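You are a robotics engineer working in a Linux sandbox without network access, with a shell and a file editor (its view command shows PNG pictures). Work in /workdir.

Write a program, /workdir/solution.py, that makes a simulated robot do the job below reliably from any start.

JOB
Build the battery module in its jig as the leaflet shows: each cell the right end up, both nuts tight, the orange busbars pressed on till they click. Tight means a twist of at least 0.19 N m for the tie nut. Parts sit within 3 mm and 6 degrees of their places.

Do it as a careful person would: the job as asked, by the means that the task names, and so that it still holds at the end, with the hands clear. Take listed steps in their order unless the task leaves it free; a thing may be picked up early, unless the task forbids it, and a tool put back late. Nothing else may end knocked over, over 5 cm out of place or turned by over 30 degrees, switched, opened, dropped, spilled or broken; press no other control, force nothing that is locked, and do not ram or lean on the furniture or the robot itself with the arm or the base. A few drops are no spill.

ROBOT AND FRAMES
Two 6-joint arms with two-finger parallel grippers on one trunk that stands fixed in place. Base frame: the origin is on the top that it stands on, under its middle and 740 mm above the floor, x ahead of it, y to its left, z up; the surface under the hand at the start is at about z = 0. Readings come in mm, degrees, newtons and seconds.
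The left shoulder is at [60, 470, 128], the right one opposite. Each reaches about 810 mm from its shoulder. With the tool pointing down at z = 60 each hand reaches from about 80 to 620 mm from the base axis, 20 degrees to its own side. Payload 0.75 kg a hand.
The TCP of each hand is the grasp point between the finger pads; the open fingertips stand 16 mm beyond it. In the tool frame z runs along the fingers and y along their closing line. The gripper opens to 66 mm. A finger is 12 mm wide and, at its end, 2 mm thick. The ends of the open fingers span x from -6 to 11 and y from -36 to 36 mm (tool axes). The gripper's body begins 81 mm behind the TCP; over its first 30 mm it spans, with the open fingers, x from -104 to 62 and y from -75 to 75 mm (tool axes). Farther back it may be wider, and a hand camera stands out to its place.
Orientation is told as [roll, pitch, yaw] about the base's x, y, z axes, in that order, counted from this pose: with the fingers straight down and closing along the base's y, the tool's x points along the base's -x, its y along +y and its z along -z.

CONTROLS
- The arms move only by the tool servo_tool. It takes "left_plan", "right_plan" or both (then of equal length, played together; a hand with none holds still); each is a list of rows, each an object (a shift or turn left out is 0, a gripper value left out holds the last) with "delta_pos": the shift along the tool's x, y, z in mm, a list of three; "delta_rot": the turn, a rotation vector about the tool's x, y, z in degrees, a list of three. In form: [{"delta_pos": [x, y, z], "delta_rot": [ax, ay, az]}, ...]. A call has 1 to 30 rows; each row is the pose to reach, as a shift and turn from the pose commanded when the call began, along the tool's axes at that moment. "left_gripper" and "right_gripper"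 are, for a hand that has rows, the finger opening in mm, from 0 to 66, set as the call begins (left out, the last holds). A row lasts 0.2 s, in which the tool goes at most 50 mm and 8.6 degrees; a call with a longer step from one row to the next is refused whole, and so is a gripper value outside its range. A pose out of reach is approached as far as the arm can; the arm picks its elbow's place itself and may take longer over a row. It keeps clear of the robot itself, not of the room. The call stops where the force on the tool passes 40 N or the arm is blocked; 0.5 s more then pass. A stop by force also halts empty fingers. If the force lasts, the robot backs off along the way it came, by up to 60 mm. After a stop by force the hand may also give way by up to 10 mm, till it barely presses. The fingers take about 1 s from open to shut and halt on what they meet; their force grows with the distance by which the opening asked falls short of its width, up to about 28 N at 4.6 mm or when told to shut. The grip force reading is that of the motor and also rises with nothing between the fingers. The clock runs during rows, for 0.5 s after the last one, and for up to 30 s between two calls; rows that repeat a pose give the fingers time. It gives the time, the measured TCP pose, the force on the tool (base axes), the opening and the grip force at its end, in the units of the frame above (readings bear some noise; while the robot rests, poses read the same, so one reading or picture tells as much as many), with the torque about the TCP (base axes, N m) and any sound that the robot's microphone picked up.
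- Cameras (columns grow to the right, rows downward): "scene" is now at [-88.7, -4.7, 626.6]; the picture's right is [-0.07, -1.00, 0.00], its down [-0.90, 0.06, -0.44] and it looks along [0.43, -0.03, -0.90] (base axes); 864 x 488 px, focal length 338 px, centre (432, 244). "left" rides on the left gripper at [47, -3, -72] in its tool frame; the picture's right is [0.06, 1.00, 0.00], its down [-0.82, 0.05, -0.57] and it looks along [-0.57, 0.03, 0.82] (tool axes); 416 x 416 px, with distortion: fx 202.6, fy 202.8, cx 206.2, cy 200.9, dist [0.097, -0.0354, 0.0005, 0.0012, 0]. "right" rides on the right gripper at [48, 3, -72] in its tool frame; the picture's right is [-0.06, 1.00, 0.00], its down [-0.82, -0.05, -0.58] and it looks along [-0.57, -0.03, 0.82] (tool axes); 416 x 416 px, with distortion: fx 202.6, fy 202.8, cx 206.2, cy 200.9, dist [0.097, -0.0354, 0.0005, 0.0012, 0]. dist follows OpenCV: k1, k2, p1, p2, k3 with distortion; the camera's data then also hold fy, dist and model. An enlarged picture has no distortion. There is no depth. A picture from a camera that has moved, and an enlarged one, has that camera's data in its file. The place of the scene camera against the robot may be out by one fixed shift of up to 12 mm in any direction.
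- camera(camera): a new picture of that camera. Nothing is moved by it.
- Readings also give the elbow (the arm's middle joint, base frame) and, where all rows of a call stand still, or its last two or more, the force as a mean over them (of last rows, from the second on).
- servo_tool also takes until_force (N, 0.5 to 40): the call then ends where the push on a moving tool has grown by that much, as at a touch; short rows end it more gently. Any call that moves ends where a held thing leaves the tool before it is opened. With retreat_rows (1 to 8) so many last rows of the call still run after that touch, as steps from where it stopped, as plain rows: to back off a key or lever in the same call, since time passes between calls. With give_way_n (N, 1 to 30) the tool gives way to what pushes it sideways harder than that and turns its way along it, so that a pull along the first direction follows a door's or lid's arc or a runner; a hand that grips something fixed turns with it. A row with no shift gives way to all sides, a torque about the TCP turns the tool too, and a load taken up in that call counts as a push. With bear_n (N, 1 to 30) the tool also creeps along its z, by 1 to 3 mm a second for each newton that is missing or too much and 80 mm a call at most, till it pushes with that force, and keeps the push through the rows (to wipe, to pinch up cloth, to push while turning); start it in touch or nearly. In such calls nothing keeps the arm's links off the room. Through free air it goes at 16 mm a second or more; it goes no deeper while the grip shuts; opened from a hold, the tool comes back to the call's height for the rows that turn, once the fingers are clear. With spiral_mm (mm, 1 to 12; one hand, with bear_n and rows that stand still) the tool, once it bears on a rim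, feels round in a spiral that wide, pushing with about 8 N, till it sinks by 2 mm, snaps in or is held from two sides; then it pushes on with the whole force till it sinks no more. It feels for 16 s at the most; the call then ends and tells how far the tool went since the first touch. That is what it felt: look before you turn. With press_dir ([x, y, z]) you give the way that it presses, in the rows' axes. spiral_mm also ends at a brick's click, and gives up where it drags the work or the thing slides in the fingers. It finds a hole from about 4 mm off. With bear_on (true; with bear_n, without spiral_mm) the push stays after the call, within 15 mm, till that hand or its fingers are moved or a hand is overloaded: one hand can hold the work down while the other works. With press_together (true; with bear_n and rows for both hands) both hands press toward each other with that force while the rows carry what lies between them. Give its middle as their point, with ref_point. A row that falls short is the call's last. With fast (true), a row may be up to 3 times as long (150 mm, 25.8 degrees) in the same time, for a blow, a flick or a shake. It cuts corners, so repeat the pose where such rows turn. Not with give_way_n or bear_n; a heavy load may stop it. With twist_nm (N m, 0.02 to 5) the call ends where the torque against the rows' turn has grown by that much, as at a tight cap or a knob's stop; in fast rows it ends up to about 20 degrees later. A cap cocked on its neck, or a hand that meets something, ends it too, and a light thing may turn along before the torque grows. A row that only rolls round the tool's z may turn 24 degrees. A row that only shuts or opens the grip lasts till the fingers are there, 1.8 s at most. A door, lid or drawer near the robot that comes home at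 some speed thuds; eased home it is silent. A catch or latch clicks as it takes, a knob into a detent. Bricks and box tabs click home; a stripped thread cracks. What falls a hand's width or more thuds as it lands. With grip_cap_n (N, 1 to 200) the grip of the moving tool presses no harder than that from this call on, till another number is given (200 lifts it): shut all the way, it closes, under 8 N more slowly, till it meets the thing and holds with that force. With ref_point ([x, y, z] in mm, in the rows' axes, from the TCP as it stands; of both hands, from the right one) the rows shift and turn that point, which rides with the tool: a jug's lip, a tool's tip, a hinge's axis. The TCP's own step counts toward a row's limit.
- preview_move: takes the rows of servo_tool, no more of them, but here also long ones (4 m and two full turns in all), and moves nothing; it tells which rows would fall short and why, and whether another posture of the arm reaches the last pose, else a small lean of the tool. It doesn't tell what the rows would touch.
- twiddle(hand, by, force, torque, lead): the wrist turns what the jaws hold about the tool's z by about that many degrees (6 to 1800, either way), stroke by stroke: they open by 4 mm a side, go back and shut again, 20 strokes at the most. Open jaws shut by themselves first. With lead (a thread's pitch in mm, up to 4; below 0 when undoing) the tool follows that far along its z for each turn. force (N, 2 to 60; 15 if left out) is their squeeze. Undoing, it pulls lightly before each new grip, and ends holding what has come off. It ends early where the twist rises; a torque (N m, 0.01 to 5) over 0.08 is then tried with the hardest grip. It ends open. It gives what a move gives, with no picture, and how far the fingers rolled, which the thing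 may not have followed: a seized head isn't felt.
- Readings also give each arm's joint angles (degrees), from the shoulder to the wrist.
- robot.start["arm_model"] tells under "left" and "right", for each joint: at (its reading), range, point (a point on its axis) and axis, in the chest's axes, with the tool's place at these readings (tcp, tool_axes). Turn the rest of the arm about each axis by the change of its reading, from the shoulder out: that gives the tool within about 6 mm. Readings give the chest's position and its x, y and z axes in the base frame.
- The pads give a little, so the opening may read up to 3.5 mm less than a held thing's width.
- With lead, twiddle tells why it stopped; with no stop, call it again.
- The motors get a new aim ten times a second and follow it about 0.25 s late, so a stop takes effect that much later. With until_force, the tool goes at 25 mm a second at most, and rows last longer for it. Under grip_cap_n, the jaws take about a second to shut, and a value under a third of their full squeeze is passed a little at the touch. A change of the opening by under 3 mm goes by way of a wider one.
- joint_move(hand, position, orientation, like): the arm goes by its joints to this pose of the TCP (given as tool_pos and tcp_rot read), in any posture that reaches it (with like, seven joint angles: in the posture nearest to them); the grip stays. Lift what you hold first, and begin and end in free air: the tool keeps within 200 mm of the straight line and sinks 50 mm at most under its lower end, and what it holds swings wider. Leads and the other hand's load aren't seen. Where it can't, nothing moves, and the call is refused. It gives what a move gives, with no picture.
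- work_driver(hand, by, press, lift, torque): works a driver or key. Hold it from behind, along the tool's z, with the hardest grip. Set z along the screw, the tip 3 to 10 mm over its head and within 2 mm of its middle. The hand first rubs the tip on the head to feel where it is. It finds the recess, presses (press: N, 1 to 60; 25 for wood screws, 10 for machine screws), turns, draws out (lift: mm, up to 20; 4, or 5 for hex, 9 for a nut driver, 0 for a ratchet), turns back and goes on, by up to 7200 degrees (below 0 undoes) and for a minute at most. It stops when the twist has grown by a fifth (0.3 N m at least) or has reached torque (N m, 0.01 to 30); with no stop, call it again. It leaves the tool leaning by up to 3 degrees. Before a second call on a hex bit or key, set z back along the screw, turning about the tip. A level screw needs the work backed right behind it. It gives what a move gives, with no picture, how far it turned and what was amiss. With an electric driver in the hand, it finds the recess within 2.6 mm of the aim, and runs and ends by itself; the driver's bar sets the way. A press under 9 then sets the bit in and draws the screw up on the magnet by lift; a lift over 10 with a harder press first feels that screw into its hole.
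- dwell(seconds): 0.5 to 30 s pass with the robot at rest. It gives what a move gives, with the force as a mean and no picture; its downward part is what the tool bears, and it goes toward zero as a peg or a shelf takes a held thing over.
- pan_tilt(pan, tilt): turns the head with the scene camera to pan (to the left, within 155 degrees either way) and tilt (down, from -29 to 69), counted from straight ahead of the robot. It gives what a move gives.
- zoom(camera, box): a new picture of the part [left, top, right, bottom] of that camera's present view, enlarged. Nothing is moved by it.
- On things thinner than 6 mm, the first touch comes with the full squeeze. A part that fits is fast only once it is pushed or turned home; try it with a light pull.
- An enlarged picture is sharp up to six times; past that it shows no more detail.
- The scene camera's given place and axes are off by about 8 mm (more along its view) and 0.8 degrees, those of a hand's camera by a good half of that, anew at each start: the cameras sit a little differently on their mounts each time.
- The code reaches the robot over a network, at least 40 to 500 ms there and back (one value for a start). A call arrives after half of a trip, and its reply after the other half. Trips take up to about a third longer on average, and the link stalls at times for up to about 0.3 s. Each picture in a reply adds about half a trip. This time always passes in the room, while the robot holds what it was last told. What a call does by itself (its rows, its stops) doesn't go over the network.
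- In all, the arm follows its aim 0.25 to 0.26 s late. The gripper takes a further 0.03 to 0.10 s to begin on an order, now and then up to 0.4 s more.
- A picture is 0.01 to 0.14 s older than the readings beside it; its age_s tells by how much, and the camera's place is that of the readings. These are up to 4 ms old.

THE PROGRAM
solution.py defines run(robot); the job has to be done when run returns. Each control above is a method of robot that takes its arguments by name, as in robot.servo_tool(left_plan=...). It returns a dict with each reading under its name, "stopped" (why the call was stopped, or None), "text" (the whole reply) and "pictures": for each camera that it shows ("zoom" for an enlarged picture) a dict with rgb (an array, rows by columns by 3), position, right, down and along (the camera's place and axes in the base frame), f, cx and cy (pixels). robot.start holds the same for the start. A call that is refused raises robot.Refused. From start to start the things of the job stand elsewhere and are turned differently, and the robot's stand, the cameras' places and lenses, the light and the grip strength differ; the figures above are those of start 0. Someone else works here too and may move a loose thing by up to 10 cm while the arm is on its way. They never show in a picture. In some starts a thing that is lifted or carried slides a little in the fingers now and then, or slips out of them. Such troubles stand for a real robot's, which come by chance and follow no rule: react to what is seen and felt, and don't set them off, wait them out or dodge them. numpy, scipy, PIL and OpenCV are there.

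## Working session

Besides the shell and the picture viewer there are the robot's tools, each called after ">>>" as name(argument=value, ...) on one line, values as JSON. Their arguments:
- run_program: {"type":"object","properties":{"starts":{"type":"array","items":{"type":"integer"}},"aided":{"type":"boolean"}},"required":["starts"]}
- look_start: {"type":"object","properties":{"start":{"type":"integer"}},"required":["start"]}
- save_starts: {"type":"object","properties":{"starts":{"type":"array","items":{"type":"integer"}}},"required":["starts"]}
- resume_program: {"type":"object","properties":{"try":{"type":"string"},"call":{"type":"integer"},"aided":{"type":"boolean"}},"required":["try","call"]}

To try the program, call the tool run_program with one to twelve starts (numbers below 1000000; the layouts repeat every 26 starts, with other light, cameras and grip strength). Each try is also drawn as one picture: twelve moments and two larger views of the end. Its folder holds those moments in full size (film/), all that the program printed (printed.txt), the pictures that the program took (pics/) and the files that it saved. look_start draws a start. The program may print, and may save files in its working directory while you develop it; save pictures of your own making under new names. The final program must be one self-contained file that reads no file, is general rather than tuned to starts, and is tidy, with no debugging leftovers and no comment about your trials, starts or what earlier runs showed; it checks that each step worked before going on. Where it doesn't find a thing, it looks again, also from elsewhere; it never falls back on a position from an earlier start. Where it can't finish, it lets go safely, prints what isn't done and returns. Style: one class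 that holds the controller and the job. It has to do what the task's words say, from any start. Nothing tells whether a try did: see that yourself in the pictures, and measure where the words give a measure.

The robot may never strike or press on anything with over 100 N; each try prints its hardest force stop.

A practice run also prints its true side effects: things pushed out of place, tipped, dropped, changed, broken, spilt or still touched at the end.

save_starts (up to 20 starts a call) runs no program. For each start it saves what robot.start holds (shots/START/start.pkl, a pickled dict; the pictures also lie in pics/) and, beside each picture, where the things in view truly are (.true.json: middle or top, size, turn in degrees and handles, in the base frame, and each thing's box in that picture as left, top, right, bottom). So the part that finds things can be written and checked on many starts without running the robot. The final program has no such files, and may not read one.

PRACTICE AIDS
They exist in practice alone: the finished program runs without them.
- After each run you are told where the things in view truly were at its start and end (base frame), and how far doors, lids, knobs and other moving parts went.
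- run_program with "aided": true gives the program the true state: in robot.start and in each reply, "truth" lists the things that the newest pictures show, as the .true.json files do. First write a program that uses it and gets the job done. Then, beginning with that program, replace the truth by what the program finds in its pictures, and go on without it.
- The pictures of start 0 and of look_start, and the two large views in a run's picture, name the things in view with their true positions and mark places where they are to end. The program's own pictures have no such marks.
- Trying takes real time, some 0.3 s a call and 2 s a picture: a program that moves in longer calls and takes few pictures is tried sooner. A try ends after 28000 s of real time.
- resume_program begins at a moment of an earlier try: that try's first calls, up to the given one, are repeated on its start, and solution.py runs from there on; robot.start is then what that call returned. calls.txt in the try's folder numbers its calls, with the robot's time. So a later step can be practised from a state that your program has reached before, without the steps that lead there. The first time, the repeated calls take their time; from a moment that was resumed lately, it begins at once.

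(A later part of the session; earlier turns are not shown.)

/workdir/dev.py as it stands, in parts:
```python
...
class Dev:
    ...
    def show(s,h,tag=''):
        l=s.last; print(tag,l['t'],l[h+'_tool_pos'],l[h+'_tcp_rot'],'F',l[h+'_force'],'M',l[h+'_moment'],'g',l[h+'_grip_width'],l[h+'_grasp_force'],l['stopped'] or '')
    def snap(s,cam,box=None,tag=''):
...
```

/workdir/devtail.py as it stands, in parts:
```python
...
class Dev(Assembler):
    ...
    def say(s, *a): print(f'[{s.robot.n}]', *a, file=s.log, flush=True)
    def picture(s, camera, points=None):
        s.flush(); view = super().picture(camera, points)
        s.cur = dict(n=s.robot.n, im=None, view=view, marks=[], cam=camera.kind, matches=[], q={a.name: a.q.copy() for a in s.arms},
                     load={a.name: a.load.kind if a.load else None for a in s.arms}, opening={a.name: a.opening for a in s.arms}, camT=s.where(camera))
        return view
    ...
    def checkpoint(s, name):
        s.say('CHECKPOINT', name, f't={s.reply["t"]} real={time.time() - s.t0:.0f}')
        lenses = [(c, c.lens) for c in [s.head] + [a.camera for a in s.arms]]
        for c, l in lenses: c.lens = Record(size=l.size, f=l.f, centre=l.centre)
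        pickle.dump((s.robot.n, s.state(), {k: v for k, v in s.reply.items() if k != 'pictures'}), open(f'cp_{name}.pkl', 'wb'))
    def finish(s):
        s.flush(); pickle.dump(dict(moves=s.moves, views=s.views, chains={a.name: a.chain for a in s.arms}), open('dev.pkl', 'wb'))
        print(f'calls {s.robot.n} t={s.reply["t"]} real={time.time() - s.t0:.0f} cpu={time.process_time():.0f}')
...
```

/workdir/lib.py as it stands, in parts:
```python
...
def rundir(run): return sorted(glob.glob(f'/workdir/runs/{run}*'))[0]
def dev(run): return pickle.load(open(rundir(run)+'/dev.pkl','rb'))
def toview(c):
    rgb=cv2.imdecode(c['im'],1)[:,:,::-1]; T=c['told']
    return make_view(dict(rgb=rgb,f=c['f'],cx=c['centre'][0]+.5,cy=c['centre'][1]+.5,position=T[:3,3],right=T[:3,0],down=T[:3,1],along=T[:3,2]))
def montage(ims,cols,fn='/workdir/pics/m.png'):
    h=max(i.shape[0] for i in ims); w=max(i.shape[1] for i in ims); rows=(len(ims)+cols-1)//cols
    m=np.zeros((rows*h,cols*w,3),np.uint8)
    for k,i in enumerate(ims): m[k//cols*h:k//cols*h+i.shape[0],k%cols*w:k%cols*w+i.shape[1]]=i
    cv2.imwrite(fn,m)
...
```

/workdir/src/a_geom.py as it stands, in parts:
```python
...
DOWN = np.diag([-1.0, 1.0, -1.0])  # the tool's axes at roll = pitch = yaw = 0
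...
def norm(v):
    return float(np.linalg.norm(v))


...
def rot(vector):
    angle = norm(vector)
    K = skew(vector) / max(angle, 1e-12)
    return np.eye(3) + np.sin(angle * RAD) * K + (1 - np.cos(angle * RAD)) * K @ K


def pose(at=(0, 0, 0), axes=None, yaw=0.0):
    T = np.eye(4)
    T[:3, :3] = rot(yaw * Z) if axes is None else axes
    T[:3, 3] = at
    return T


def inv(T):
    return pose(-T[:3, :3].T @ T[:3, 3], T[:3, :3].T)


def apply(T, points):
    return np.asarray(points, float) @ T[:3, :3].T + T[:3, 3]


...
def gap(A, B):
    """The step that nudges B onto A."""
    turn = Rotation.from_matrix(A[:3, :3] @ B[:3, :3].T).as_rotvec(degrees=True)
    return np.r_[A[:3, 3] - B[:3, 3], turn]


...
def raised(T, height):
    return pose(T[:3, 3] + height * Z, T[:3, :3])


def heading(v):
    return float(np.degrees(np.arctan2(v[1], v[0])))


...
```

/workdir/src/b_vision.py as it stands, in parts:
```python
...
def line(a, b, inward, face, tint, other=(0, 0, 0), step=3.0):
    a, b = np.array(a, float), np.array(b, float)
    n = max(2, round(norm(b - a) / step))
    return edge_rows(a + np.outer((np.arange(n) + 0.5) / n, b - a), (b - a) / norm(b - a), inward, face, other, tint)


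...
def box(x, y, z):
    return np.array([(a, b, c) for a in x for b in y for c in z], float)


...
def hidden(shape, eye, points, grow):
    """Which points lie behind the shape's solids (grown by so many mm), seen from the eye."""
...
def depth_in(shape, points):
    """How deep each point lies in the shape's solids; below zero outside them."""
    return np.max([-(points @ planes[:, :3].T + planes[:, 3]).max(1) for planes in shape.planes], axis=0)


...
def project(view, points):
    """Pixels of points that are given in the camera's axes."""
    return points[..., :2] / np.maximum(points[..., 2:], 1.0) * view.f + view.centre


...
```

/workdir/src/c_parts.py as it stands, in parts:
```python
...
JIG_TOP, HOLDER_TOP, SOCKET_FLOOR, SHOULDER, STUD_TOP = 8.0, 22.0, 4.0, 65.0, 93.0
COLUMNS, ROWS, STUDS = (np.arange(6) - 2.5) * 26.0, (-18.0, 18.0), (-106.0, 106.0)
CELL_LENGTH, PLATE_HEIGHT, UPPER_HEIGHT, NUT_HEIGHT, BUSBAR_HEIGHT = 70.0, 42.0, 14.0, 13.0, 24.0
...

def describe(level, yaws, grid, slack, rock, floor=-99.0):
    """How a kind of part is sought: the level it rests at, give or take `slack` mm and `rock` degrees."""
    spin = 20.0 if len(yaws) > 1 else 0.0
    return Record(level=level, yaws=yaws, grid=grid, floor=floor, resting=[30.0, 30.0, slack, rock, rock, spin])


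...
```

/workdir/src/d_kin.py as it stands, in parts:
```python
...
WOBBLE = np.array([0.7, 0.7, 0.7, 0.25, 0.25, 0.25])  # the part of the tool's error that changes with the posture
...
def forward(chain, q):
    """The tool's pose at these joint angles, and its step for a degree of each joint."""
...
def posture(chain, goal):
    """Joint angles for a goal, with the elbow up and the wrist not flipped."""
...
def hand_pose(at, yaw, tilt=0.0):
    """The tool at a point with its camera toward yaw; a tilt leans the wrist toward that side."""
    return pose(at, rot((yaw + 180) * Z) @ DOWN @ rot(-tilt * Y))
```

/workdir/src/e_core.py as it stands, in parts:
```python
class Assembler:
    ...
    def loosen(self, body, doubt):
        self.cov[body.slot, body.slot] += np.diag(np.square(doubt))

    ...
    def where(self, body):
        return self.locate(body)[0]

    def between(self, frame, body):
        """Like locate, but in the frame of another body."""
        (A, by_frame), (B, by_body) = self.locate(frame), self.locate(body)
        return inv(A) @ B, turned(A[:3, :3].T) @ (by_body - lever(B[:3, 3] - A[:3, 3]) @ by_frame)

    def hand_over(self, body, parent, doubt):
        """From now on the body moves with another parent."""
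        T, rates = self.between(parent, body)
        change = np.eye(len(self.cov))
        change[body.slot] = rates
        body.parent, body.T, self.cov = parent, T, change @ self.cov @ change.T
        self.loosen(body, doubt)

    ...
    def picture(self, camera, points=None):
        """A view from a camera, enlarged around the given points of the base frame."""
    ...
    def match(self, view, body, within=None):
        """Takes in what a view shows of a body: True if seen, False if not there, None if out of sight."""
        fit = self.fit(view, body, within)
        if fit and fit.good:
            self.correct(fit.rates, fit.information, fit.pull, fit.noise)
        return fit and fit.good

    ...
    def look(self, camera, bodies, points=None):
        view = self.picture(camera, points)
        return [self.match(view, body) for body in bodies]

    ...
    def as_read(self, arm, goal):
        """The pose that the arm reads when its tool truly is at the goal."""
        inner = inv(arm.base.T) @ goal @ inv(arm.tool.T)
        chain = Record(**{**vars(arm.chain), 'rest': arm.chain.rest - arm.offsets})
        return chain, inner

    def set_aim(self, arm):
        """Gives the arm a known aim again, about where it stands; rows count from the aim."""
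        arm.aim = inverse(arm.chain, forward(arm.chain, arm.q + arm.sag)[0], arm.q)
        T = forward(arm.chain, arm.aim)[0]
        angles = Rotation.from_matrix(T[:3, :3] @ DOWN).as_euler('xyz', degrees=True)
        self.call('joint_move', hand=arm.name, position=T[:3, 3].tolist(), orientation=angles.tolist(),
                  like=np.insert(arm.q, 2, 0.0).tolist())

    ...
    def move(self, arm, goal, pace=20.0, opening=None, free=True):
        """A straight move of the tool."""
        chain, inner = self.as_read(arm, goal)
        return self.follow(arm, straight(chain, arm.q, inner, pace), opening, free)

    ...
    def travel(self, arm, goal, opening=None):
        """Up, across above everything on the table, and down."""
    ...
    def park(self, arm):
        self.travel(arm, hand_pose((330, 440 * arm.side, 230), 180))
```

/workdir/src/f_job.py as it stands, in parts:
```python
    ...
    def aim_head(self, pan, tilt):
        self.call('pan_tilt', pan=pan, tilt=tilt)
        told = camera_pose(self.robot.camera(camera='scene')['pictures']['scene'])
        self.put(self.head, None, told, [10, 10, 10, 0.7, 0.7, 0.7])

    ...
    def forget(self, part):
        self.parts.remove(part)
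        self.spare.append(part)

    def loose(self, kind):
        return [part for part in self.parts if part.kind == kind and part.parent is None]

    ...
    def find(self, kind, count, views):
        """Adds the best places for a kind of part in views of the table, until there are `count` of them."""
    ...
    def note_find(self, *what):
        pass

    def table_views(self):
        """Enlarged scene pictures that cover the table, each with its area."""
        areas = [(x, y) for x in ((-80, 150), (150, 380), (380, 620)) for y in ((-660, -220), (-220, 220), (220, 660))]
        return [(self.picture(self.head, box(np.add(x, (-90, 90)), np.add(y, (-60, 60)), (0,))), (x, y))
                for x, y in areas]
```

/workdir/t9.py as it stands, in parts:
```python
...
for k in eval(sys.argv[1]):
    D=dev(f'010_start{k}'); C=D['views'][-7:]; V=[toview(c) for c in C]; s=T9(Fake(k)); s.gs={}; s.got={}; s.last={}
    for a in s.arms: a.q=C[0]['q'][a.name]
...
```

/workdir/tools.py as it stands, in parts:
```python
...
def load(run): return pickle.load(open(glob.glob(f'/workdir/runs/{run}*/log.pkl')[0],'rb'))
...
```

```bash
cd /workdir && python - <<'E'
p='src/c_parts.py'; s=open(p).read()
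a=s.index("def describe(")
s=s[:a]+'''def sought(level, yaws, grid, slack, rock, floor=-99.0):
    """A kind of part rests at a level, give or take `slack` mm and `rock` degrees; below `floor` it is hidden."""
    spin = 20.0 if len(yaws) > 1 else 0.0
    return dict(level=level, yaws=yaws, grid=grid, floor=floor, resting=[30.0, 30.0, slack, rock, rock, spin])


def held(width, opening, pad, top, tilts, spins):
    """The fingers close along the part's y at the height `pad`; the first of the tilts is the best."""
    return dict(width=width, opening=opening, pad=pad, top=top, tilts=tilts, spins=spins)


ANY_SPIN = range(0, 360, 20)
CELL = Record(**sought(4, [0], 1.0, 0.4, 1.0, 28.0), **held(21, 33, 59, CELL_LENGTH, (8, 0, 14, 20, 26, 32), ANY_SPIN))
KINDS = dict(
    jig=Record(**sought(0, range(-130, -49, 2), 2.0, 0.2, 0.05)),
    leaflet=Record(**sought(0, range(-30, 31, 2), 4.0, 6.0, 1.0)),
    lower=Record(**sought(0, range(0, 360, 3), 2.0, 0.2, 0.1), **held(61, 66, 11, HOLDER_TOP, (12, 6, 17), (0,))),
    upper=Record(**sought(0, range(0, 180, 3), 2.0, 0.2, 0.1), **held(61, 66, 9, UPPER_HEIGHT, (8, 14, 20, 26), (0, 180))),
    plate=Record(**sought(0, range(0, 180, 3), 2.0, 0.2, 0.2), **held(12, 30, 37, PLATE_HEIGHT, (8, 14, 20, 26), (0, 180))),
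    busbar=Record(**sought(5, range(0, 180, 6), 2.0, 1.5, 3.0), **held(36, 47, 16, BUSBAR_HEIGHT, (0, 6, 12, 18, 24), (0, 180))),
    nut=Record(**sought(0, [0], 1.0, 0.2, 0.2), **held(26, 38, 8, NUT_HEIGHT, (0,), ANY_SPIN)),
    plus=CELL, minus=CELL)
'''
open(p,'w').write(s)
p='src/d_kin.py'; s=open(p).read()
s+='''

def grip_pose(kind, side, tilt):
    """The tool in the frame of a part that it holds.  A nut has to be on the tool's own axis."""
    return hand_pose(KINDS[kind].pad * Z, side, tilt) @ pose((0.0 if kind == 'nut' else -2.5, 0, -10.0))


HAND = np.array([(x, y, -81.0) for x in (-104, -80, -55, -30, 0, 30, 62) for y in (-75, -50, -25, 0, 25, 50, 75)]
                + [(x, y, -60.0) for x in (35, 62) for y in (-15, 15)]
                + [(x, y, z) for x in (-45, 45) for y in (-45, 45) for z in (-130.0, -180.0, -230.0)])
'''
open(p,'w').write(s)
E
cat > src/g_steps.py <<'E'

    def survey(self, wanted):
        """Finds the loose parts of the wanted kinds anew, with the arms out of the way."""
        for arm in self.arms:
            self.park(arm)
        views = self.table_views()
        for kind in wanted:
            for part in self.loose(kind):
                self.forget(part)
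        for kind, count in wanted.items():
            if kind == 'minus' and self.loose('plus'):
                spots = np.array([self.where(cell)[:2, 3] for cell in self.loose('plus')])
                x, y = np.c_[spots.min(0) - 60, spots.max(0) + 60]
                views = [(self.picture(self.head, box(x, y, (20, 74))), (x, y))]+ views
            self.find(kind, count, views)

    def inspect(self, arm, first, points=None):
        """A hand picture of some parts, matched also against whatever else is near."""
        view = self.picture(arm.camera, points)
        results = [self.match(view, part) for part in first]
        eye = self.where(arm.camera)[:3, 3]
        for part in self.parts:
            if not any(part is other for other in first) and part.kind != 'leaflet' and norm(self.where(part)[:3, 3] - eye) < 330:
                self.match(view, part)
        return results

    def around(self, part, margin=15.0):
        corners = part.shape.corners
        return apply(self.where(part), box(*np.c_[corners.min(0) - margin, corners.max(0) + margin]))

    def calibrate(self, arm):
        """Learns where the hand's camera sits from the fingers, and the joints' errors from views of the jig."""
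        for opening in (66, 24):
            self.grip(arm, opening)
            self.look(arm.camera, [arm.fingers], apply(self.where(arm.tool), box((-9, 9), (-opening, opening), (-20, 16))))
        self.grip(arm, 66)
        for turn, tilt, height in ((0, 15, 190), (40, 5, 160), (-35, 20, 160)):
            centre = self.where(self.jig)[:3, 3]
            back = (arm.chain.points[0] - centre) * (1, 1, 0)
            at = centre + back / norm(back) * max(60.0, norm(back) - 470) + height * Z
            self.travel(arm, hand_pose(at, heading(back) + turn, tilt))
            self.inspect(arm, [self.jig])
        self.park(arm)

    # ------------------------------------------------------------ taking and setting down

    def strain(self, arm, T):
        """How awkward a pose of the tool is: out of reach, near a joint's end, or near other things."""
        chain, inner = self.as_read(arm, T)
        q = posture(chain, inner)
        miss = norm(gap(inner, forward(chain, q)[0]))
        room = np.minimum(q - chain.low, chain.high - q)
        cost = 200 * miss + np.maximum(8 - room, 0).sum() + 0.5 * max(0.0, 52 - q[2]) + 0.02 * abs(q[5])
        hand = apply(T, HAND)
        for thing in self.parts + [self.stand]:
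            if thing is not arm.load:
                cost += max(0.0, 20 + depth_in(thing.shape, apply(inv(self.where(thing)), hand)).max()) ** 2 / 10
        return cost

    def choose(self, part, seat, rise, arms):
        """The best arm and grip for bringing a part down to a seat from so high; also turns the part's frame to suit."""
        spec, T, setting, options = KINDS[part.kind], self.where(part), [], []
        for arm in arms:
            for side in (0, 180):
                for tilt in spec.tilts:
                    grip = grip_pose(part.kind, side, tilt)
                    cost = max(self.strain(arm, raised(seat, height) @ grip) for height in (0, rise))
                    setting.append((cost + 0.5 * abs(tilt - spec.tilts[0]), arm, grip))
        for cost, arm, grip in sorted(setting, key=lambda option: option[0]):
            if not options or cost < min(option[0] for option in options) - 3:
                options += [(cost + self.strain(arm, T @ pose(yaw=spin) @ grip), arm, grip, spin) for spin in spec.spins]
        cost, arm, grip, spin = min(options, key=lambda option: option[0])
        part.T = part.T @ pose(yaw=spin)
        self.note('choice', part.kind, arm.name, round(cost, 1), spin, gap(grip, pose(axes=DOWN)))
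        return arm, grip

    def note(self, *what):
        pass

    def settle(self, arm, goal, points, tolerance):
        """Moves again until some points of the tool's frame are where the goal has them."""
        for _ in range(8):
            miss = apply(self.where(arm.tool), points) - apply(goal, points)
            if np.linalg.norm(miss * (1, 1, 0.5), axis=1).max() < tolerance:
                return True
            self.move(arm, goal)
        return False

    def spot(self, arm, part):
        """Whether a loose part is still where it was, or very near."""
        for doubt in (0.5, 5.0):
            self.loosen(part, doubt * np.array([1, 1, 0, 0, 0, len(KINDS[part.kind].yaws) > 1]))
            if self.inspect(arm, [part], self.around(part, 35))[0]:
                return True
        return False

    def holds(self, arm):
        return KINDS[arm.load.kind].width - 5 < arm.opening < KINDS[arm.load.kind].width + 2

    def take(self, arm, part, grip):
        """Grips a part and lifts it; False if it is not where it was thought to be or does not come along."""
        spec = KINDS[part.kind]
        low = spec.top - spec.pad + 14

        def goal(height):
            return raised(self.where(part) @ grip, height)
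        self.travel(arm, goal(low + 45), spec.opening)
        if not self.spot(arm, part):
            return False
        self.move(arm, goal(low))
        if not self.spot(arm, part):
            return False
        self.settle(arm, goal(low), box((0,), (-30, 30), (16,)), 1.0)
        self.move(arm, goal(0), 6.0, free=False)
        self.settle(arm, goal(0), [16 * Z], 1.0)
        self.grip(arm, 0)
        self.note('gripped', arm.opening, self.reply[arm.name + '_grasp_force'], gap(self.where(arm.tool), goal(0)))
        arm.load, part.floor = part, -99.0
        self.hand_over(part, arm.tool, [0.7, 1.5, 0.7, 1.5, 1.5, 1.5])
        self.move(arm, raised(self.where(arm.tool), 45), 8.0, free=False)
        return self.holds(arm) and self.check_load(arm)

    def check_load(self, arm, points=None):
        """Measures anew how the load sits in the fingers, where it may have slid."""
        part = arm.load
        around = self.around(part) if points is None else np.vstack([self.around(part), points])
        for doubt in (0.3, 5.0):
            self.loosen(part, doubt * np.array([1.0, 0.2, 1.0, 0.4, 2.0, 0.4]))
            if self.inspect(arm, [part], around)[0]:
                self.note('in hand', gap(part.T, pose(axes=DOWN)), arm.opening)
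                return True
        return False

    def height_over(self, part, seat):
        return (self.where(part)[:3, 3] - seat[:3, 3])[2]

    def bring(self, arm, parent, seat, heights, keys, tolerance):
        """Brings the load down over its seat in steps, looking at each, till its key points are in line."""
        part = arm.load

        def goal(height):
            return raised(self.where(parent) @ seat, height) @ inv(part.T)
        self.travel(arm, goal(heights[0]))
        for height in heights:
            if height != heights[0]:
                self.move(arm, goal(height), 12.0)
            if not (self.holds(arm) and self.check_load(arm, apply(self.where(parent) @ seat, box((-40, 40), (-40, 40), (20,))))):
                raise RuntimeError('lost')
            self.settle(arm, goal(height), apply(part.T, keys), tolerance if height == heights[-1] else 2.0)
        return goal

    def let_go(self, arm, parent, spread=7.0):
        part = arm.load
        self.grip(arm, min(66.0, KINDS[part.kind].width + spread), 3)
        self.hand_over(part, parent, [1.0, 1.0, 1.5, 1.0, 1.0, 1.0])
        arm.load = None
        self.loosen(arm.tool, 0.5 * WOBBLE)
        self.move(arm, raised(self.where(arm.tool), 45), 10.0, free=False)

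    # ------------------------------------------------------------ the steps of the leaflet

    def set_up(self):
        for arm in self.arms:
            self.set_aim(arm)
        self.aim_head(0, 62)
        self.survey(dict(jig=1, leaflet=1, lower=1, upper=1, plus=6, minus=6, plate=1, busbar=3, nut=2))
        self.jig = self.loose('jig')[0]
        for arm in self.arms:
            self.calibrate(arm)

    def lay_lower(self):
        part, seat = self.loose('lower')[0], pose(JIG_TOP * Z)
        arm, grip = self.choose(part, self.where(self.jig) @ seat, 30, self.arms)
        if not self.take(arm, part, grip):
            raise RuntimeError('not taken')
        goal = self.bring(arm, self.jig, seat, (45, 15), box((-100, 100), (0,), (0,)), 1.0)
        self.move(arm, goal(-3), 3.0, free=False)
        self.note('seated', gap(self.between(self.jig, part)[0], seat))
        self.let_go(arm, self.jig)
        self.inspect(arm, [part, self.jig])
        self.note('verified', gap(part.T, seat))
        self.lower = part
        self.park(arm)

    def insert_cell(self, kind, x, y):
        seat = pose((x, y, SOCKET_FLOOR))
        part = min(self.loose(kind), key=lambda cell: norm(self.where(cell)[:3, 3] - self.where(self.lower)[:3, 3]))
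        arm, grip = self.choose(part, self.where(self.lower) @ seat, 40, self.arms[:1])
        if not self.take(arm, part, grip):
            raise RuntimeError('not taken')
        goal = self.bring(arm, self.lower, seat, (82, 22), [0 * Z], 0.7)
        self.move(arm, goal(10), 2.0, free=False)
        self.note('entered', gap(self.between(self.lower, part)[0], seat))
        self.move(arm, goal(-2), 4.0, free=False)
        self.note('seated', gap(self.between(self.lower, part)[0], seat))
        self.let_go(arm, self.lower, 6.0)
        self.inspect(arm, [self.lower, part], self.around(part, 40))
        self.note('verified', gap(part.T, seat))
E
cat > build.sh <<'E'
#!/bin/sh
# build.sh [tail files...] : concatenates the sources into solution.py
cd /workdir && cat src/a_geom.py src/b_vision.py src/b2_fit.py src/c_parts.py src/d_kin.py src/e_core.py src/f_job.py src/g_steps.py "$@" > solution.py && python -m py_compile solution.py
E
python - <<'E'
p='/workdir/devtail.py'; s=open(p).read()
s=s.replace("    def picture(s, camera","    def note(s, *a): s.say('**', *a)\n    def note_find(s, kind, grade, T, gs): s.say('found', kind, round(grade, 2), T[:3, 3], round(heading(T[:3, 0])))\n    def picture(s, camera")
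open(p,'w').write(s)
E
cat > x2.py <<'E'
def run(robot):
    s = Dev(robot)
    try:
        s.set_up(); s.checkpoint('setup')
        for arm in s.arms: s.note(arm.name, arm.offsets, gap(arm.camera.T, arm.mount), gap(arm.base.T, np.eye(4)))
        for p in s.parts: s.note(p.kind, p.T[:3, 3], round(heading(p.T[:3, 0]), 1))
        s.lay_lower(); s.checkpoint('lower')
        for kind, cols in (('minus', COLUMNS[0::2]), ('plus', COLUMNS[1::2])):
            for x in cols[::-1]:
                for y in ROWS: s.insert_cell(kind, x, y)
            s.checkpoint(kind)
    finally:
        s.finish()
E
./build.sh devtail.py x2.py
```

```text
(no output)
```

>>> run_program(starts=[0])

```text
start 0: the program crashed; ended at 189 s after 104 calls; force stops 0; side effects: bm cell6 is still touched; picture: runs/011_start0/film.png
truly, at the start (base frame, mm): lower cell holder middle [97.0, -242.0, 47.0], turned -122.0 degrees; cooling plate middle [425.0, 291.0, 21.0], turned 95.0 degrees; upper cell holder middle [307.0, -385.0, 7.0], turned -107.0 degrees; module cell middle [252.0, 269.0, 39.0], turned -98.0 degrees; module cell middle [212.0, 319.0, 39.0], turned -51.0 degrees; module cell middle [200.0, 231.0, 39.0], turned -4.0 degrees; module cell middle [303.0, 306.0, 39.0], turned 43.0 degrees; module cell middle [285.0, 175.0, 39.0], turned 90.0 degrees; module cell middle [194.0, 188.0, 39.0], turned 137.0 degrees; module cell middle [240.0, 182.0, 39.0], turned -176.0 degrees; module cell middle [206.0, 275.0, 39.0], turned -129.0 degrees; module cell middle [246.0, 225.0, 39.0], turned -82.0 degrees; module cell middle [297.0, 263.0, 39.0], turned -35.0 degrees; module cell middle [257.0, 312.0, 39.0], turned 12.0 degrees; module cell middle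 [291.0, 219.0, 39.0], turned 59.0 degrees; insulated busbar middle [389.0, 51.0, 17.0], turned -81.0 degrees
truly, at the end (base frame, mm): lower cell holder middle [272.0, -41.0, 57.0], turned -90.0 degrees; cooling plate middle [425.0, 291.0, 21.0], turned 95.0 degrees; upper cell holder middle [307.0, -385.0, 7.0], turned -107.0 degrees; module cell middle [252.0, 269.0, 39.0], turned -98.0 degrees; module cell middle [212.0, 319.0, 39.0], turned -51.0 degrees; module cell middle [200.0, 231.0, 39.0], turned -4.0 degrees; module cell middle [303.0, 306.0, 39.0], turned 43.0 degrees; module cell middle [254.0, -80.0, 49.0], turned 63.0 degrees; module cell middle [194.0, 187.0, 126.0], turned 137.0 degrees; module cell middle [240.0, 182.0, 39.0], turned -176.0 degrees; module cell middle [206.0, 275.0, 39.0], turned -129.0 degrees; module cell middle [246.0, 225.0, 39.0], turned -82.0 degrees; module cell middle [297.0, 263.0, 39.0], turned -35.0 degrees; module cell middle [257.0, 312.0, 39.0], turned 12.0 degrees; module cell middle [291.0, 219.0, 39.0], turned 59.0 degrees; insulated busbar middle [389.0, 51.0, 17.0], turned -81.0 degrees
calls 104 t=188.8 real=129 cpu=24
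Traceback (most recent call last):
  File "solution.py", line 1175, in run
    for y in ROWS: s.insert_cell(kind, x, y)
                   ~~~~~~~~~~~~~^^^^^^^^^^^^
  File "solution.py", line 1092, in insert_cell
    goal = self.bring(arm, self.lower, seat, (82, 22), [0 * Z], 0.7)
  File "solution.py", line 1044, in bring
    self.travel(arm, goal(heights[0]))
    ~~~~~~~~~~~^^^^^^^^^^^^^^^^^^^^^^^
  File "solution.py", line 839, in travel
    raise RuntimeError(f'the {arm.name} arm was stopped on its way')
RuntimeError: the left arm was stopped on its way
```

```bash
cd /workdir && cat runs/011_start0/replies.txt; grep -v " sees " runs/011_start0/log.txt | cut -c1-170 | sed -n 20,200p; wc -l solution.py
```

```text
104 servo_tool stopped in row 5 (left hand): the arm was blocked (upper arm on something outside); the commanded pose is now the measured one ['the left upper arm leant on something, up to 34 N', 'hardest press of base, trunk or arm so far: 32 N', 'stops so far: 1', 'stopped in row 5 (left hand): the arm was blocked (upper arm on something outside); the commanded pose is now the measured one']
[16] found busbar 1.93 [384.  40.   5.] 96
[16] found busbar 1.92 [ 406. -118.    5.] 96
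[16] found busbar 1.9 [394. -40.   5.] 96
[16] found nut 1.68 [ 400. -234.    0.] 0
[16] found nut 1.66 [ 457. -227.    0.] 0
[22] l move to [234.1  36.2 179.3] err=[  0.8    3.02 -11.1    1.54   0.72   0.15] F=[-1.9, 5.0, -1.7] g=65.9 
[24] l move to [234.8  36.  151.4] err=[-0.41  1.98 -8.98  1.19  0.37 -0.01] F=[-1.8, 6.1, -2.0] g=65.9 
[26] l move to [233.8  34.8 146.3] err=[ -1.53   0.78 -14.05   1.51   0.73   0.05] F=[2.7, -6.1, 0.2] g=65.9 
[28] l move to [332.8 439.  223.7] err=[ 2.36 -1.37 -5.91  0.06  0.74 -0.3 ] F=[4.8, -1.4, 1.1] g=65.9 
[34] r move to [ 240.3 -104.8  182.3] err=[-1.13 -4.4  -8.19 -1.21  0.49 -0.19] F=[-2.9, -5.8, -2.3] g=65.7 
[36] r move to [ 237.3 -101.5  151.9] err=[-1.76 -1.7  -8.64 -1.06  0.54 -0.18] F=[-2.9, -5.6, -2.0] g=65.7 
[38] r move to [240.2 -97.6 149.4] err=[ -0.56   0.49 -11.26  -1.22   0.7   -0.2 ] F=[3.3, 6.9, 1.7] g=65.7 
[40] r move to [ 331.3 -440.3  223.9] err=[ 1.03  0.   -6.05 -0.29  1.06  0.09] F=[6.2, 2.2, 1.4] g=65.7 
[40] CHECKPOINT setup t=80.6 real=59
[40] ** left [-0.03 -0.08  0.32  1.23 -0.5   0.71] [-1.85 -3.26  2.58 -0.27  0.5  -0.08] [ 0.04  0.16 -0.09 -0.02  0.01 -0.  ]
[40] ** right [ 0.85 -0.45  0.53 -1.12 -0.56 -3.11] [-2.27  3.68  5.9  -0.26  0.35 -0.13] [-0.05 -0.4  -0.01  0.02  0.01 -0.  ]
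[40] ** jig [268.8  -44.19   0.48] -90.4
[40] ** leaflet [509.2  -38.25  -4.24] -1.3
[40] ** lower [  91.35 -245.42   -0.02] -122.6
[40] ** upper [ 300.97 -390.19   -0.  ] 72.2
[40] ** plus [256.64 311.11   3.87] 0.0
[40] ** plus [290.72 215.62   3.87] -0.0
[40] ** plus [239.12 178.63   3.83] 0.0
[40] ** plus [302.38 304.33   3.88] 0.0
[40] ** plus [204.29 274.23   3.89] 0.0
[40] ** plus [200.02 228.     3.93] 0.0
[40] ** minus [247.21 224.94   3.92] -0.0
[40] ** minus [298.6  261.55   3.98] -0.0
[40] ** minus [196.   186.67   4.12] -0.0
[40] ** minus [286.62 173.59   4.01] -0.0
[40] ** minus [252.04 268.71   4.22] -0.0
[40] ** minus [212.77 319.54   4.03] -0.0
[40] ** plate [424.32 287.18  -0.06] 95.2
[40] ** busbar [390.5   46.75   0.63] 98.2
[40] ** busbar [ 411.49 -111.84    3.15] 98.3
[40] ** busbar [401.34 -33.17   2.4 ] 98.5
[40] ** nut [ 401.32 -227.55   -0.1 ] 0.0
[40] ** nut [ 458.87 -220.52   -0.04] 0.0
[40] ** choice lower right 1.4 0 [ -0.37   0.    21.3   18.82  -0.   179.01]
[41] r move to [  90.1 -246.9   88.2] err=[-1.55 -1.77 -3.11 -1.01  0.14 -0.15] F=[0.5, 0.5, 4.9] g=65.7 
[43] r move to [  97.6 -243.2   44.4] err=[-0.74 -0.77 -1.71 -0.36  0.18  0.19] F=[-0.6, 1.1, 5.6] g=65.7 
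[45] r move to [  99.1 -243.7   44.4] err=[ 0.49 -1.32 -1.85 -0.25 -0.25 -0.11] F=[0.0, 1.3, -6.9] g=65.7 
[46] r move to [  99.2 -244.2   45.6] err=[ 0.5  -1.72 -0.65 -0.35 -0.05  0.21] F=[-0.6, 3.9, -4.3] g=65.7 
[47] r move to [  98.4 -242.2   46. ] err=[-0.2   0.29 -0.26  0.2   0.02  0.18] F=[0.0, -2.9, -0.8] g=65.7 
[48] r move (contact) to [  98.1 -243.1   20. ] err=[-0.65 -0.72 -1.14 -0.23  0.23  0.35] F=[-0.5, 1.6, 5.7] g=65.7 
[49] r move to [  99.1 -242.4   21.1] err=[ 0.42  0.03 -0.16  0.07 -0.01  0.14] F=[1.6, 4.0, -4.7] g=65.7 
[50] ** gripped 61.0 28.2 [-0.21 -0.24  0.14  0.03 -0.22  0.01]
[51] r move (contact) to [  97.2 -244.1   64.6] err=[-1.32 -1.46 -1.7  -0.41  0.11  0.11] F=[-0.3, 0.2, -9.1] g=61.0 
[52] ** in hand [   4.49   -0.05   20.76  -18.86    0.02 -178.77] 61.0
[53] r move to [271.9 -41.1  67.7] err=[-1.75 -0.85 -6.85 -0.76  0.34  0.02] F=[1.2, 1.4, 2.5] g=61.0 
[54] ** in hand [   4.51   -0.04   20.72  -18.86   -0.05 -178.78] 61.0
[55] r move to [272.9 -40.1  69.6] err=[-0.76  0.15 -5.14 -0.6   0.35  0.11] F=[-2.9, -3.9, -5.6] g=61.0 
[56] r move to [274.1 -40.1  69.6] err=[ 0.45  0.16 -5.14 -0.4   0.34  0.01] F=[3.2, 5.3, -2.1] g=61.0 
[57] r move to [272.3 -41.6  68.6] err=[-1.35 -1.33 -6.14 -0.9   0.47  0.03] F=[6.2, 10.5, -3.7] g=61.0 
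[58] r move to [273.3 -41.2  69.2] err=[-0.44 -0.92 -5.54 -0.59  0.54  0.15] F=[2.0, 4.8, -5.1] g=61.0 
[59] r move to [273.5 -40.1  72.3] err=[-0.14  0.18 -2.54 -0.13  0.01  0.15] F=[5.7, 9.7, -2.7] g=61.0 
[60] r move to [272.6 -40.6  44.1] err=[-1.12 -0.39 -0.7  -0.31  0.15  0.25] F=[0.9, 2.4, 1.4] g=61.0 
[61] ** in hand [   4.53   -0.04   20.74  -18.9     0.   -178.77] 61.0
[62] r move to [273.7 -40.7  44.1] err=[ 0.04 -0.34 -0.74  0.12 -0.07 -0.06] F=[-2.9, -3.9, -2.6] g=61.0 
[63] r move (contact) to [274.8 -41.   34.4] err=[ 1.03 -0.73  7.63  0.42 -0.08 -0.22] F=[0.4, -2.7, 18.3] g=61.0 
[63] ** seated [ 0.55  1.11  4.63  0.08  0.41 -0.23]
[65] r move (contact) to [274.1 -42.   72.5] err=[-0.42 -1.01 -0.24 -0.22 -0.02  0.08] F=[-0.3, -0.7, -5.8] g=66.0 
[66] ** verified [ 0.79 -0.04 -0.22 -0.23  0.18 -0.18]
[67] r move to [ 330.4 -441.   233.4] err=[-0.5  -0.33  2.99  0.03 -0.91  0.02] F=[4.1, 2.0, 1.7] g=66.0 
[67] CHECKPOINT lower t=127.6 real=86
[67] ** choice minus left 5.0 300 [  0.01  -0.    69.31  -0.   -14.    -0.  ]
[68] l move to [287.8 177.1 134.3] err=[-0.31  0.69 -8.32  1.14  0.86  0.44] F=[0.4, -0.9, 4.3] g=33.2 
[70] l move to [282.1 179.1  93.9] err=[-1.99  1.97 -4.1   0.32  0.42  0.02] F=[1.6, -0.4, 5.2] g=33.2 
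[72] l move to [281.7 179.1  94.8] err=[-1.93  2.09 -3.22  0.65  0.23 -0.11] F=[-0.9, 0.9, -4.8] g=33.2 
[73] l move to [282.9 177.9  95.5] err=[-0.73  0.9  -2.52  0.12  0.18 -0.16] F=[0.7, -1.9, -2.7] g=33.2 
[74] l move to [283.3 178.4  95.9] err=[-0.33  1.4  -2.12  0.3   0.05 -0.11] F=[-0.8, 1.4, -4.4] g=33.2 
[75] l move to [283.5 177.1  97.8] err=[-0.13  0.1  -0.22  0.03  0.13  0.35] F=[0.1, 2.3, -5.0] g=33.2 
[76] l move (contact) to [283.7 176.9  71.8] err=[ 0.12 -0.2  -1.28  0.33  0.22 -0.16] F=[1.6, -1.1, 4.4] g=33.2 
[77] ** gripped 20.1 28.5 [-0.32  0.36 -2.39  0.25  0.16 -0.14]
[78] l move (contact) to [283.4 176.6 112.6] err=[ 0.14 -0.83 -3.04  0.44  0.22 -0.15] F=[0.8, 0.1, -6.2] g=20.1 
[79] ** in hand [15.89 -1.32 64.77  1.43 13.25  1.88] 20.1
[80] l move to [254.8 -80.  144.9] err=[  0.91  -0.11 -15.98   1.52   0.64   0.02] F=[7.2, -19.2, 2.6] g=20.1 
[81] ** in hand [16.13 -1.32 64.61  1.39 13.34  1.95] 20.1
[82] l move to [255.  -80.3 152.8] err=[ 0.55  0.16 -8.06  0.79  0.07  0.09] F=[7.9, -19.1, 2.8] g=20.1 
[83] l move to [254.4 -81.2 159.6] err=[-0.05 -0.64 -1.35  0.28 -0.03 -0.29] F=[-0.4, 2.3, -5.7] g=20.1 
[84] l move to [254.4 -80.7  98.5] err=[-0.03 -0.22 -2.45  0.37  0.27  0.11] F=[1.0, -4.1, 3.4] g=20.1 
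[85] ** in hand [16.06 -1.32 64.6   1.37 13.24  1.95] 20.1
[86] l move to [255.2 -79.6  97.9] err=[ 0.84  0.86 -3.11  0.29  0.01  0.02] F=[6.7, -16.4, 0.5] g=20.1 
[87] l move to [255.2 -79.8  99. ] err=[ 0.84  0.66 -2.01  0.19  0.01  0.02] F=[-0.3, 0.7, -5.7] g=20.1 
[88] l move to [254.8 -80.5 100.9] err=[ 0.44 -0.04 -0.11  0.09  0.01  0.02] F=[-0.8, 2.8, -5.2] g=20.1 
[89] l move (contact) to [254.6 -79.1  89.1] err=[ 0.17  1.28  0.09 -0.02  0.1  -0.26] F=[2.0, -4.0, 3.4] g=20.1 
[89] ** entered [-1.28  0.06 10.11 -0.09 -0.03 -0.26]
[90] l move (contact) to [254.6 -79.2  80.3] err=[ 0.22  1.21  3.31 -0.12 -0.1  -0.07] F=[0.3, -0.7, 6.8] g=20.1 
[90] ** seated [-1.08  0.33  1.3   0.11 -0.13 -0.07]
[92] l move (contact) to [254.3 -79.  126.9] err=[-0.34  0.24  1.39 -0.1   0.01  0.03] F=[-0.8, 2.0, -4.4] g=27.0 
[93] ** verified [-0.51 -0.04  2.18 -0.01 -0.32 -0.09]
[93] ** choice minus left 6.8 300 [ -1.07   0.    69.25  -0.   -20.    -0.  ]
[94] l move to [193.5 188.4 147.1] err=[ 0.58 -0.74  3.95 -0.87 -0.28  0.22] F=[2.4, -3.7, -0.9] g=33.1 
[96] l move to [195.3 189.9 102.3] err=[ 1.5   0.    4.   -0.94 -0.38  0.13] F=[-0.1, -0.5, 4.1] g=33.1 
[98] l move to [194.9 188.6 100.6] err=[ 0.65 -0.69  2.69 -0.58 -0.05 -0.18] F=[-0.4, 0.3, 2.9] g=33.1 
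[99] l move to [193.8 189.4  98.5] err=[-0.45  0.12  0.58 -0.31  0.08 -0.07] F=[2.6, -0.8, 3.5] g=33.1 
[100] l move (contact) to [194.  189.3  74.7] err=[-0.14 -0.07  1.79 -0.38 -0.02  0.03] F=[1.9, 0.4, 3.7] g=33.1 
[101] ** gripped 20.0 28.0 [-0.34 -0.18  0.84 -0.31  0.03  0.13]
[102] l move (contact) to [193.3 190.2 123.2] err=[-0.54  0.93  4.48 -1.06 -0.11 -0.21] F=[-0.1, -1.0, -6.2] g=20.0 
[103] ** in hand [24.83 -0.56 65.17  0.4  20.9   0.04] 20.0
[104] l move to [192.8 189.6 160.3] err=[-96.77 270.46  -2.75  -2.6   -1.32  29.22] F=[1.0, -2.5, 1.9] g=20.0 stopped in row 5 (left hand): the arm was blocked (upper arm
1178 solution.py
```

```bash
cd /workdir && cat > t11.py <<'E'
from lib import *
D=dev('011'); ch=D['chains']['left']
def elbow(ch,q):
    T=np.eye(4)
    for p,a,d in zip(ch.points[:2],ch.axes,q-ch.rest):
        R=rot(a*d); T=T@pose(p-R@p,R)
    return apply(T,ch.points[2])
for m in D['moves'][-6:]: print(m['n'],m['q'],elbow(ch,m['q']))
# top-down table maps
ims=[]
for k in [0]+list(range(27,39)):
    v=toview(dev(f'010_start{k}' if k else '009')['views'][-7])
    xs=np.arange(700,-150,-4.); ys=np.arange(900,-900,-4.)
    P=np.stack(np.meshgrid(xs,ys,[0.],indexing='ij'),-1)[:,:,0]; u=project(v,apply(inv(v.told),P)).astype(np.float32)
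    im=cv2.remap(v.rgb[:,:,::-1].astype(np.uint8),u[...,0],u[...,1],cv2.INTER_LINEAR).copy()
    for y in (600,700,800,-600,-700,-800): cv2.line(im,(int((900-y)/4),0),(int((900-y)/4),212),(0,255,255),1)
    cv2.putText(im,str(k),(200,200),0,.6,(0,0,255),2); ims.append(im)
montage(ims,4)
E
python t11.py
```

```text
96 [ 67.52 -15.71 134.3   -7.76  40.43  10.29] [ 50.93 492.15 432.88]
98 [ 67.23 -15.42 134.53  -6.68  39.87   9.14] [ 51.41 490.71 433.  ]
99 [ 67.41 -15.27 134.77  -6.82  39.81   9.52] [ 51.8  489.96 433.06]
100 [ 67.44 -12.36 137.42  -7.81  34.19  10.77] [ 57.76 475.64 433.76]
102 [ 67.27 -18.4  132.51  -5.98  44.14   8.59] [ 45.32 505.29 431.42]
104 [ 67.22 -21.51 127.9   -5.21  50.9    7.61] [ 38.94 520.39 428.91]
```

View /workdir/pics/m.png

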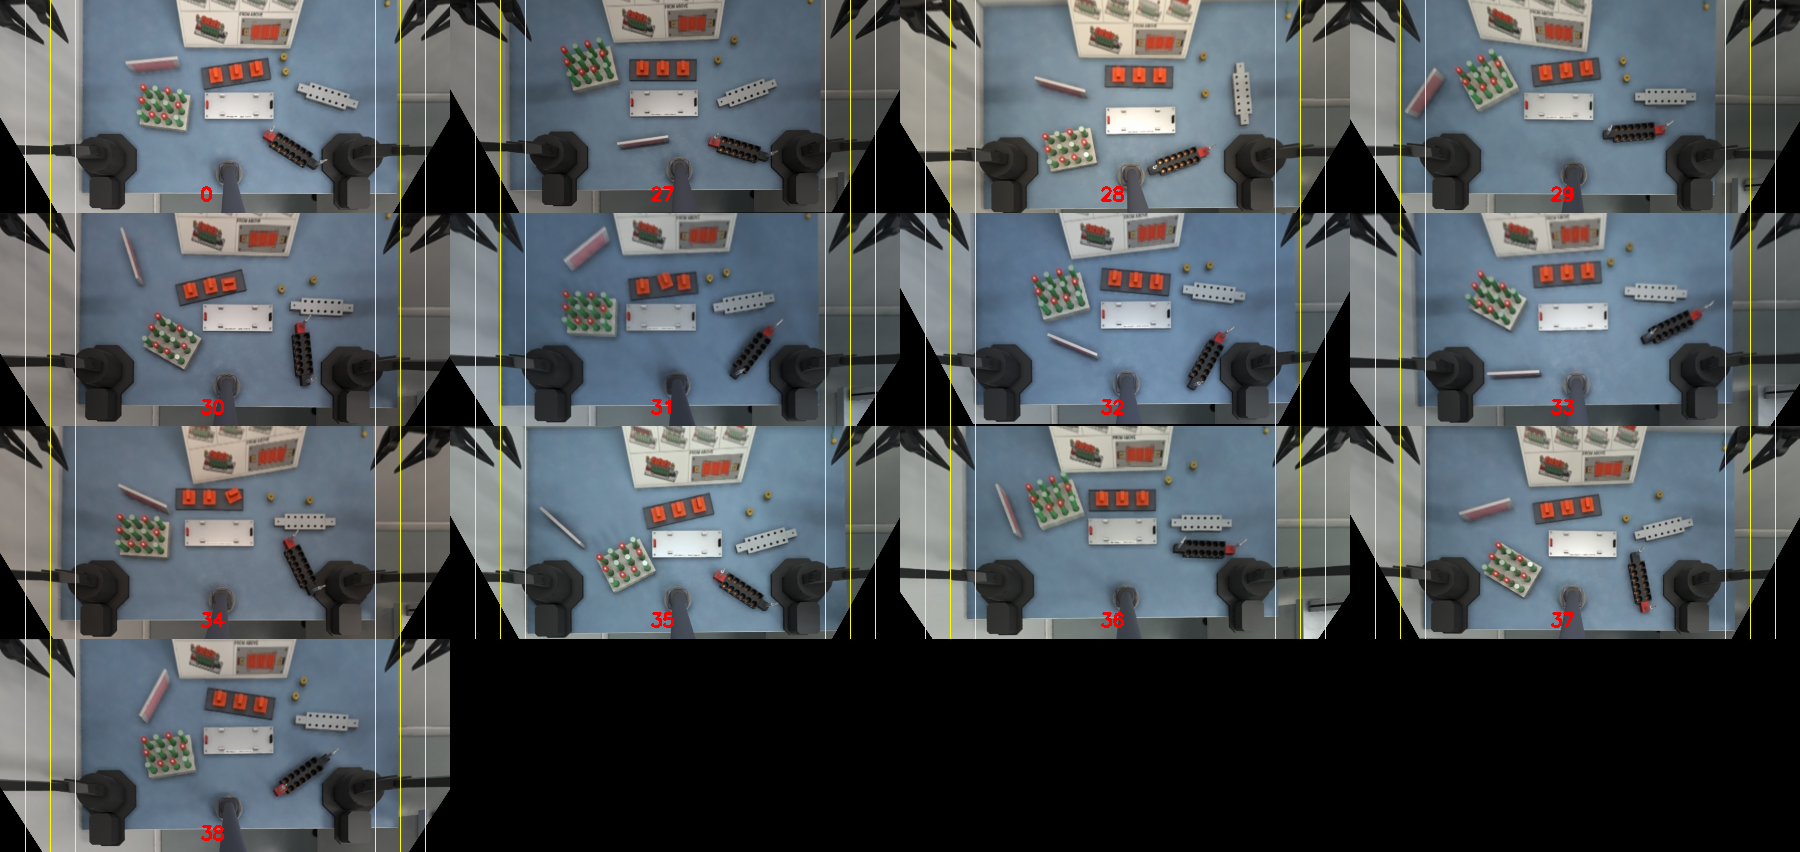

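View /workdir/runs/011_start0/film.png

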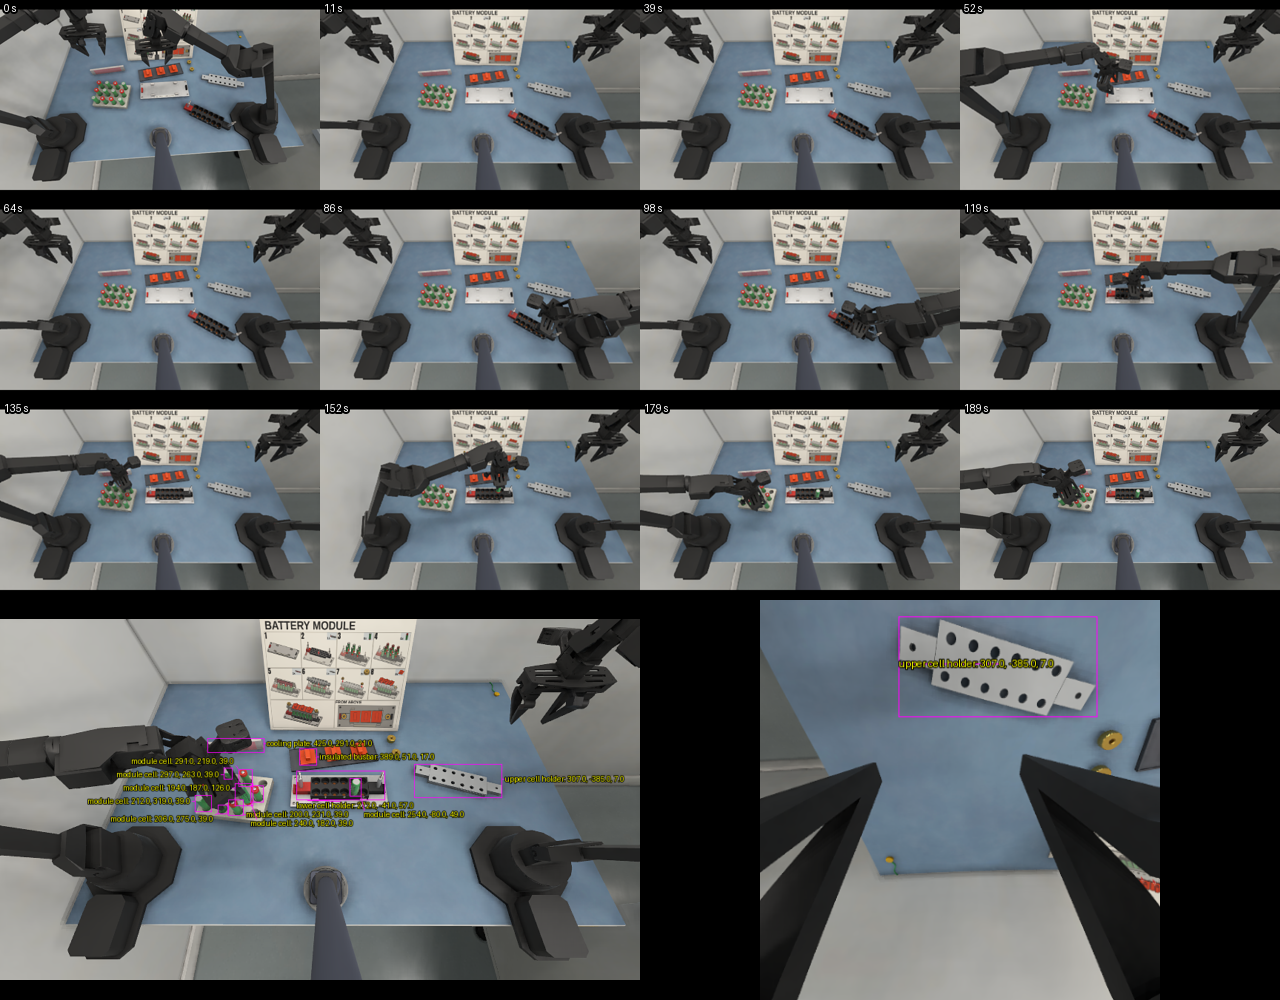

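```bash
cd /workdir && cat > t11.py <<'E'
from lib import *
n,st,rep=pickle.load(open(rundir('011')+'/cp_lower.pkl','rb')); C=st['head'].T
v=toview(dev('009')['views'][-7]); print(gap(C,v.told))
def flat(v,C,z,xs,ys):
    P=np.stack(np.meshgrid(xs,ys,[z],indexing='ij'),-1)[:,:,0]; u=project(v,apply(inv(C),P)).astype(np.float32)
    return cv2.remap(v.rgb,u[...,0],u[...,1],cv2.INTER_LINEAR)
ys=np.arange(480,800,1.)
for k in [0]+list(range(27,39)):
    if k: v=toview(dev(f'010_start{k}')['views'][-7]); C=v.told
    out=[]
    for s in (1,-1):
        im=np.median(flat(v,C,0,np.arange(200,600,5.),s*ys),axis=0); b=(im[:,2]-im[:,0])/im.sum(1); out.append(ys[np.argmin(b[6:]-b[:-6])+3])
    im=np.median(flat(v,C,-740,np.arange(-200,-100,5.),ys),axis=0).sum(1); d=im[6:]-im[:-6]
    pk=[(ys[i+3],int(d[i])) for i in range(1,len(d)-1) if abs(d[i])>12 and abs(d[i])>=abs(d[max(0,i-5):i+6]).max()]
    print(k,out,sum(out),pk)
E
python t11.py; python - <<'E'
import cv2
im=cv2.imread('/workdir/shots/4/pics/000_scene.png'); a=cv2.resize(im[0:380,560:864],None,fx=2,fy=2,interpolation=cv2.INTER_CUBIC)
im=cv2.imread('/workdir/shots/3/pics/000_scene.png'); b=cv2.resize(im[60:440,560:864],None,fx=2,fy=2,interpolation=cv2.INTER_CUBIC)
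import numpy as np; cv2.imwrite('/workdir/pics/m.png',np.hstack([a,b]))
E
```

```text
[0.64 6.56 3.05 0.54 0.19 0.11]
0 [np.float64(590.0), np.float64(669.0)] 1259.0 [(np.float64(581.0), -34), (np.float64(592.0), 99), (np.float64(630.0), 44), (np.float64(644.0), -94), (np.float64(658.0), 22)]
27 [np.float64(662.0), np.float64(582.0)] 1244.0 [(np.float64(650.0), -28), (np.float64(661.0), 67), (np.float64(704.0), 36), (np.float64(720.0), -80), (np.float64(735.0), 21)]
28 [np.float64(566.0), np.float64(697.0)] 1263.0 []
29 [np.float64(701.0), np.float64(562.0)] 1263.0 [(np.float64(694.0), -36), (np.float64(706.0), 71), (np.float64(750.0), 42), (np.float64(767.0), -79), (np.float64(782.0), 20)]
30 [np.float64(580.0), np.float64(693.0)] 1273.0 [(np.float64(569.0), -33), (np.float64(580.0), 84), (np.float64(618.0), 37), (np.float64(633.0), -85), (np.float64(643.0), 29)]
31 [np.float64(692.0), np.float64(572.0)] 1264.0 [(np.float64(681.0), -35), (np.float64(693.0), 80), (np.float64(737.0), 36), (np.float64(754.0), -88), (np.float64(765.0), 28)]
32 [np.float64(599.0), np.float64(678.0)] 1277.0 [(np.float64(578.0), -36), (np.float64(590.0), 85), (np.float64(629.0), 37), (np.float64(644.0), -96), (np.float64(654.0), 28)]
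33 [np.float64(640.0), np.float64(627.0)] 1267.0 [(np.float64(611.0), -23), (np.float64(624.0), 54), (np.float64(665.0), 31), (np.float64(680.0), -58), (np.float64(694.0), 18)]
34 [np.float64(654.0), np.float64(596.0)] 1250.0 [(np.float64(649.0), -29), (np.float64(660.0), 69), (np.float64(702.0), 34), (np.float64(718.0), -81), (np.float64(729.0), 23)]
35 [np.float64(592.0), np.float64(679.0)] 1271.0 []
36 [np.float64(636.0), np.float64(604.0)] 1240.0 [(np.float64(626.0), -42), (np.float64(638.0), 101), (np.float64(679.0), 37), (np.float64(694.0), -84), (np.float64(705.0), 26)]
37 [np.float64(601.0), np.float64(637.0)] 1238.0 [(np.float64(608.0), -22), (np.float64(618.0), 73), (np.float64(657.0), 31), (np.float64(672.0), -81), (np.float64(685.0), 21)]
38 [np.float64(576.0), np.float64(691.0)] 1267.0 [(np.float64(554.0), -41), (np.float64(564.0), 104), (np.float64(602.0), 36), (np.float64(617.0), -98), (np.float64(628.0), 29)]
```

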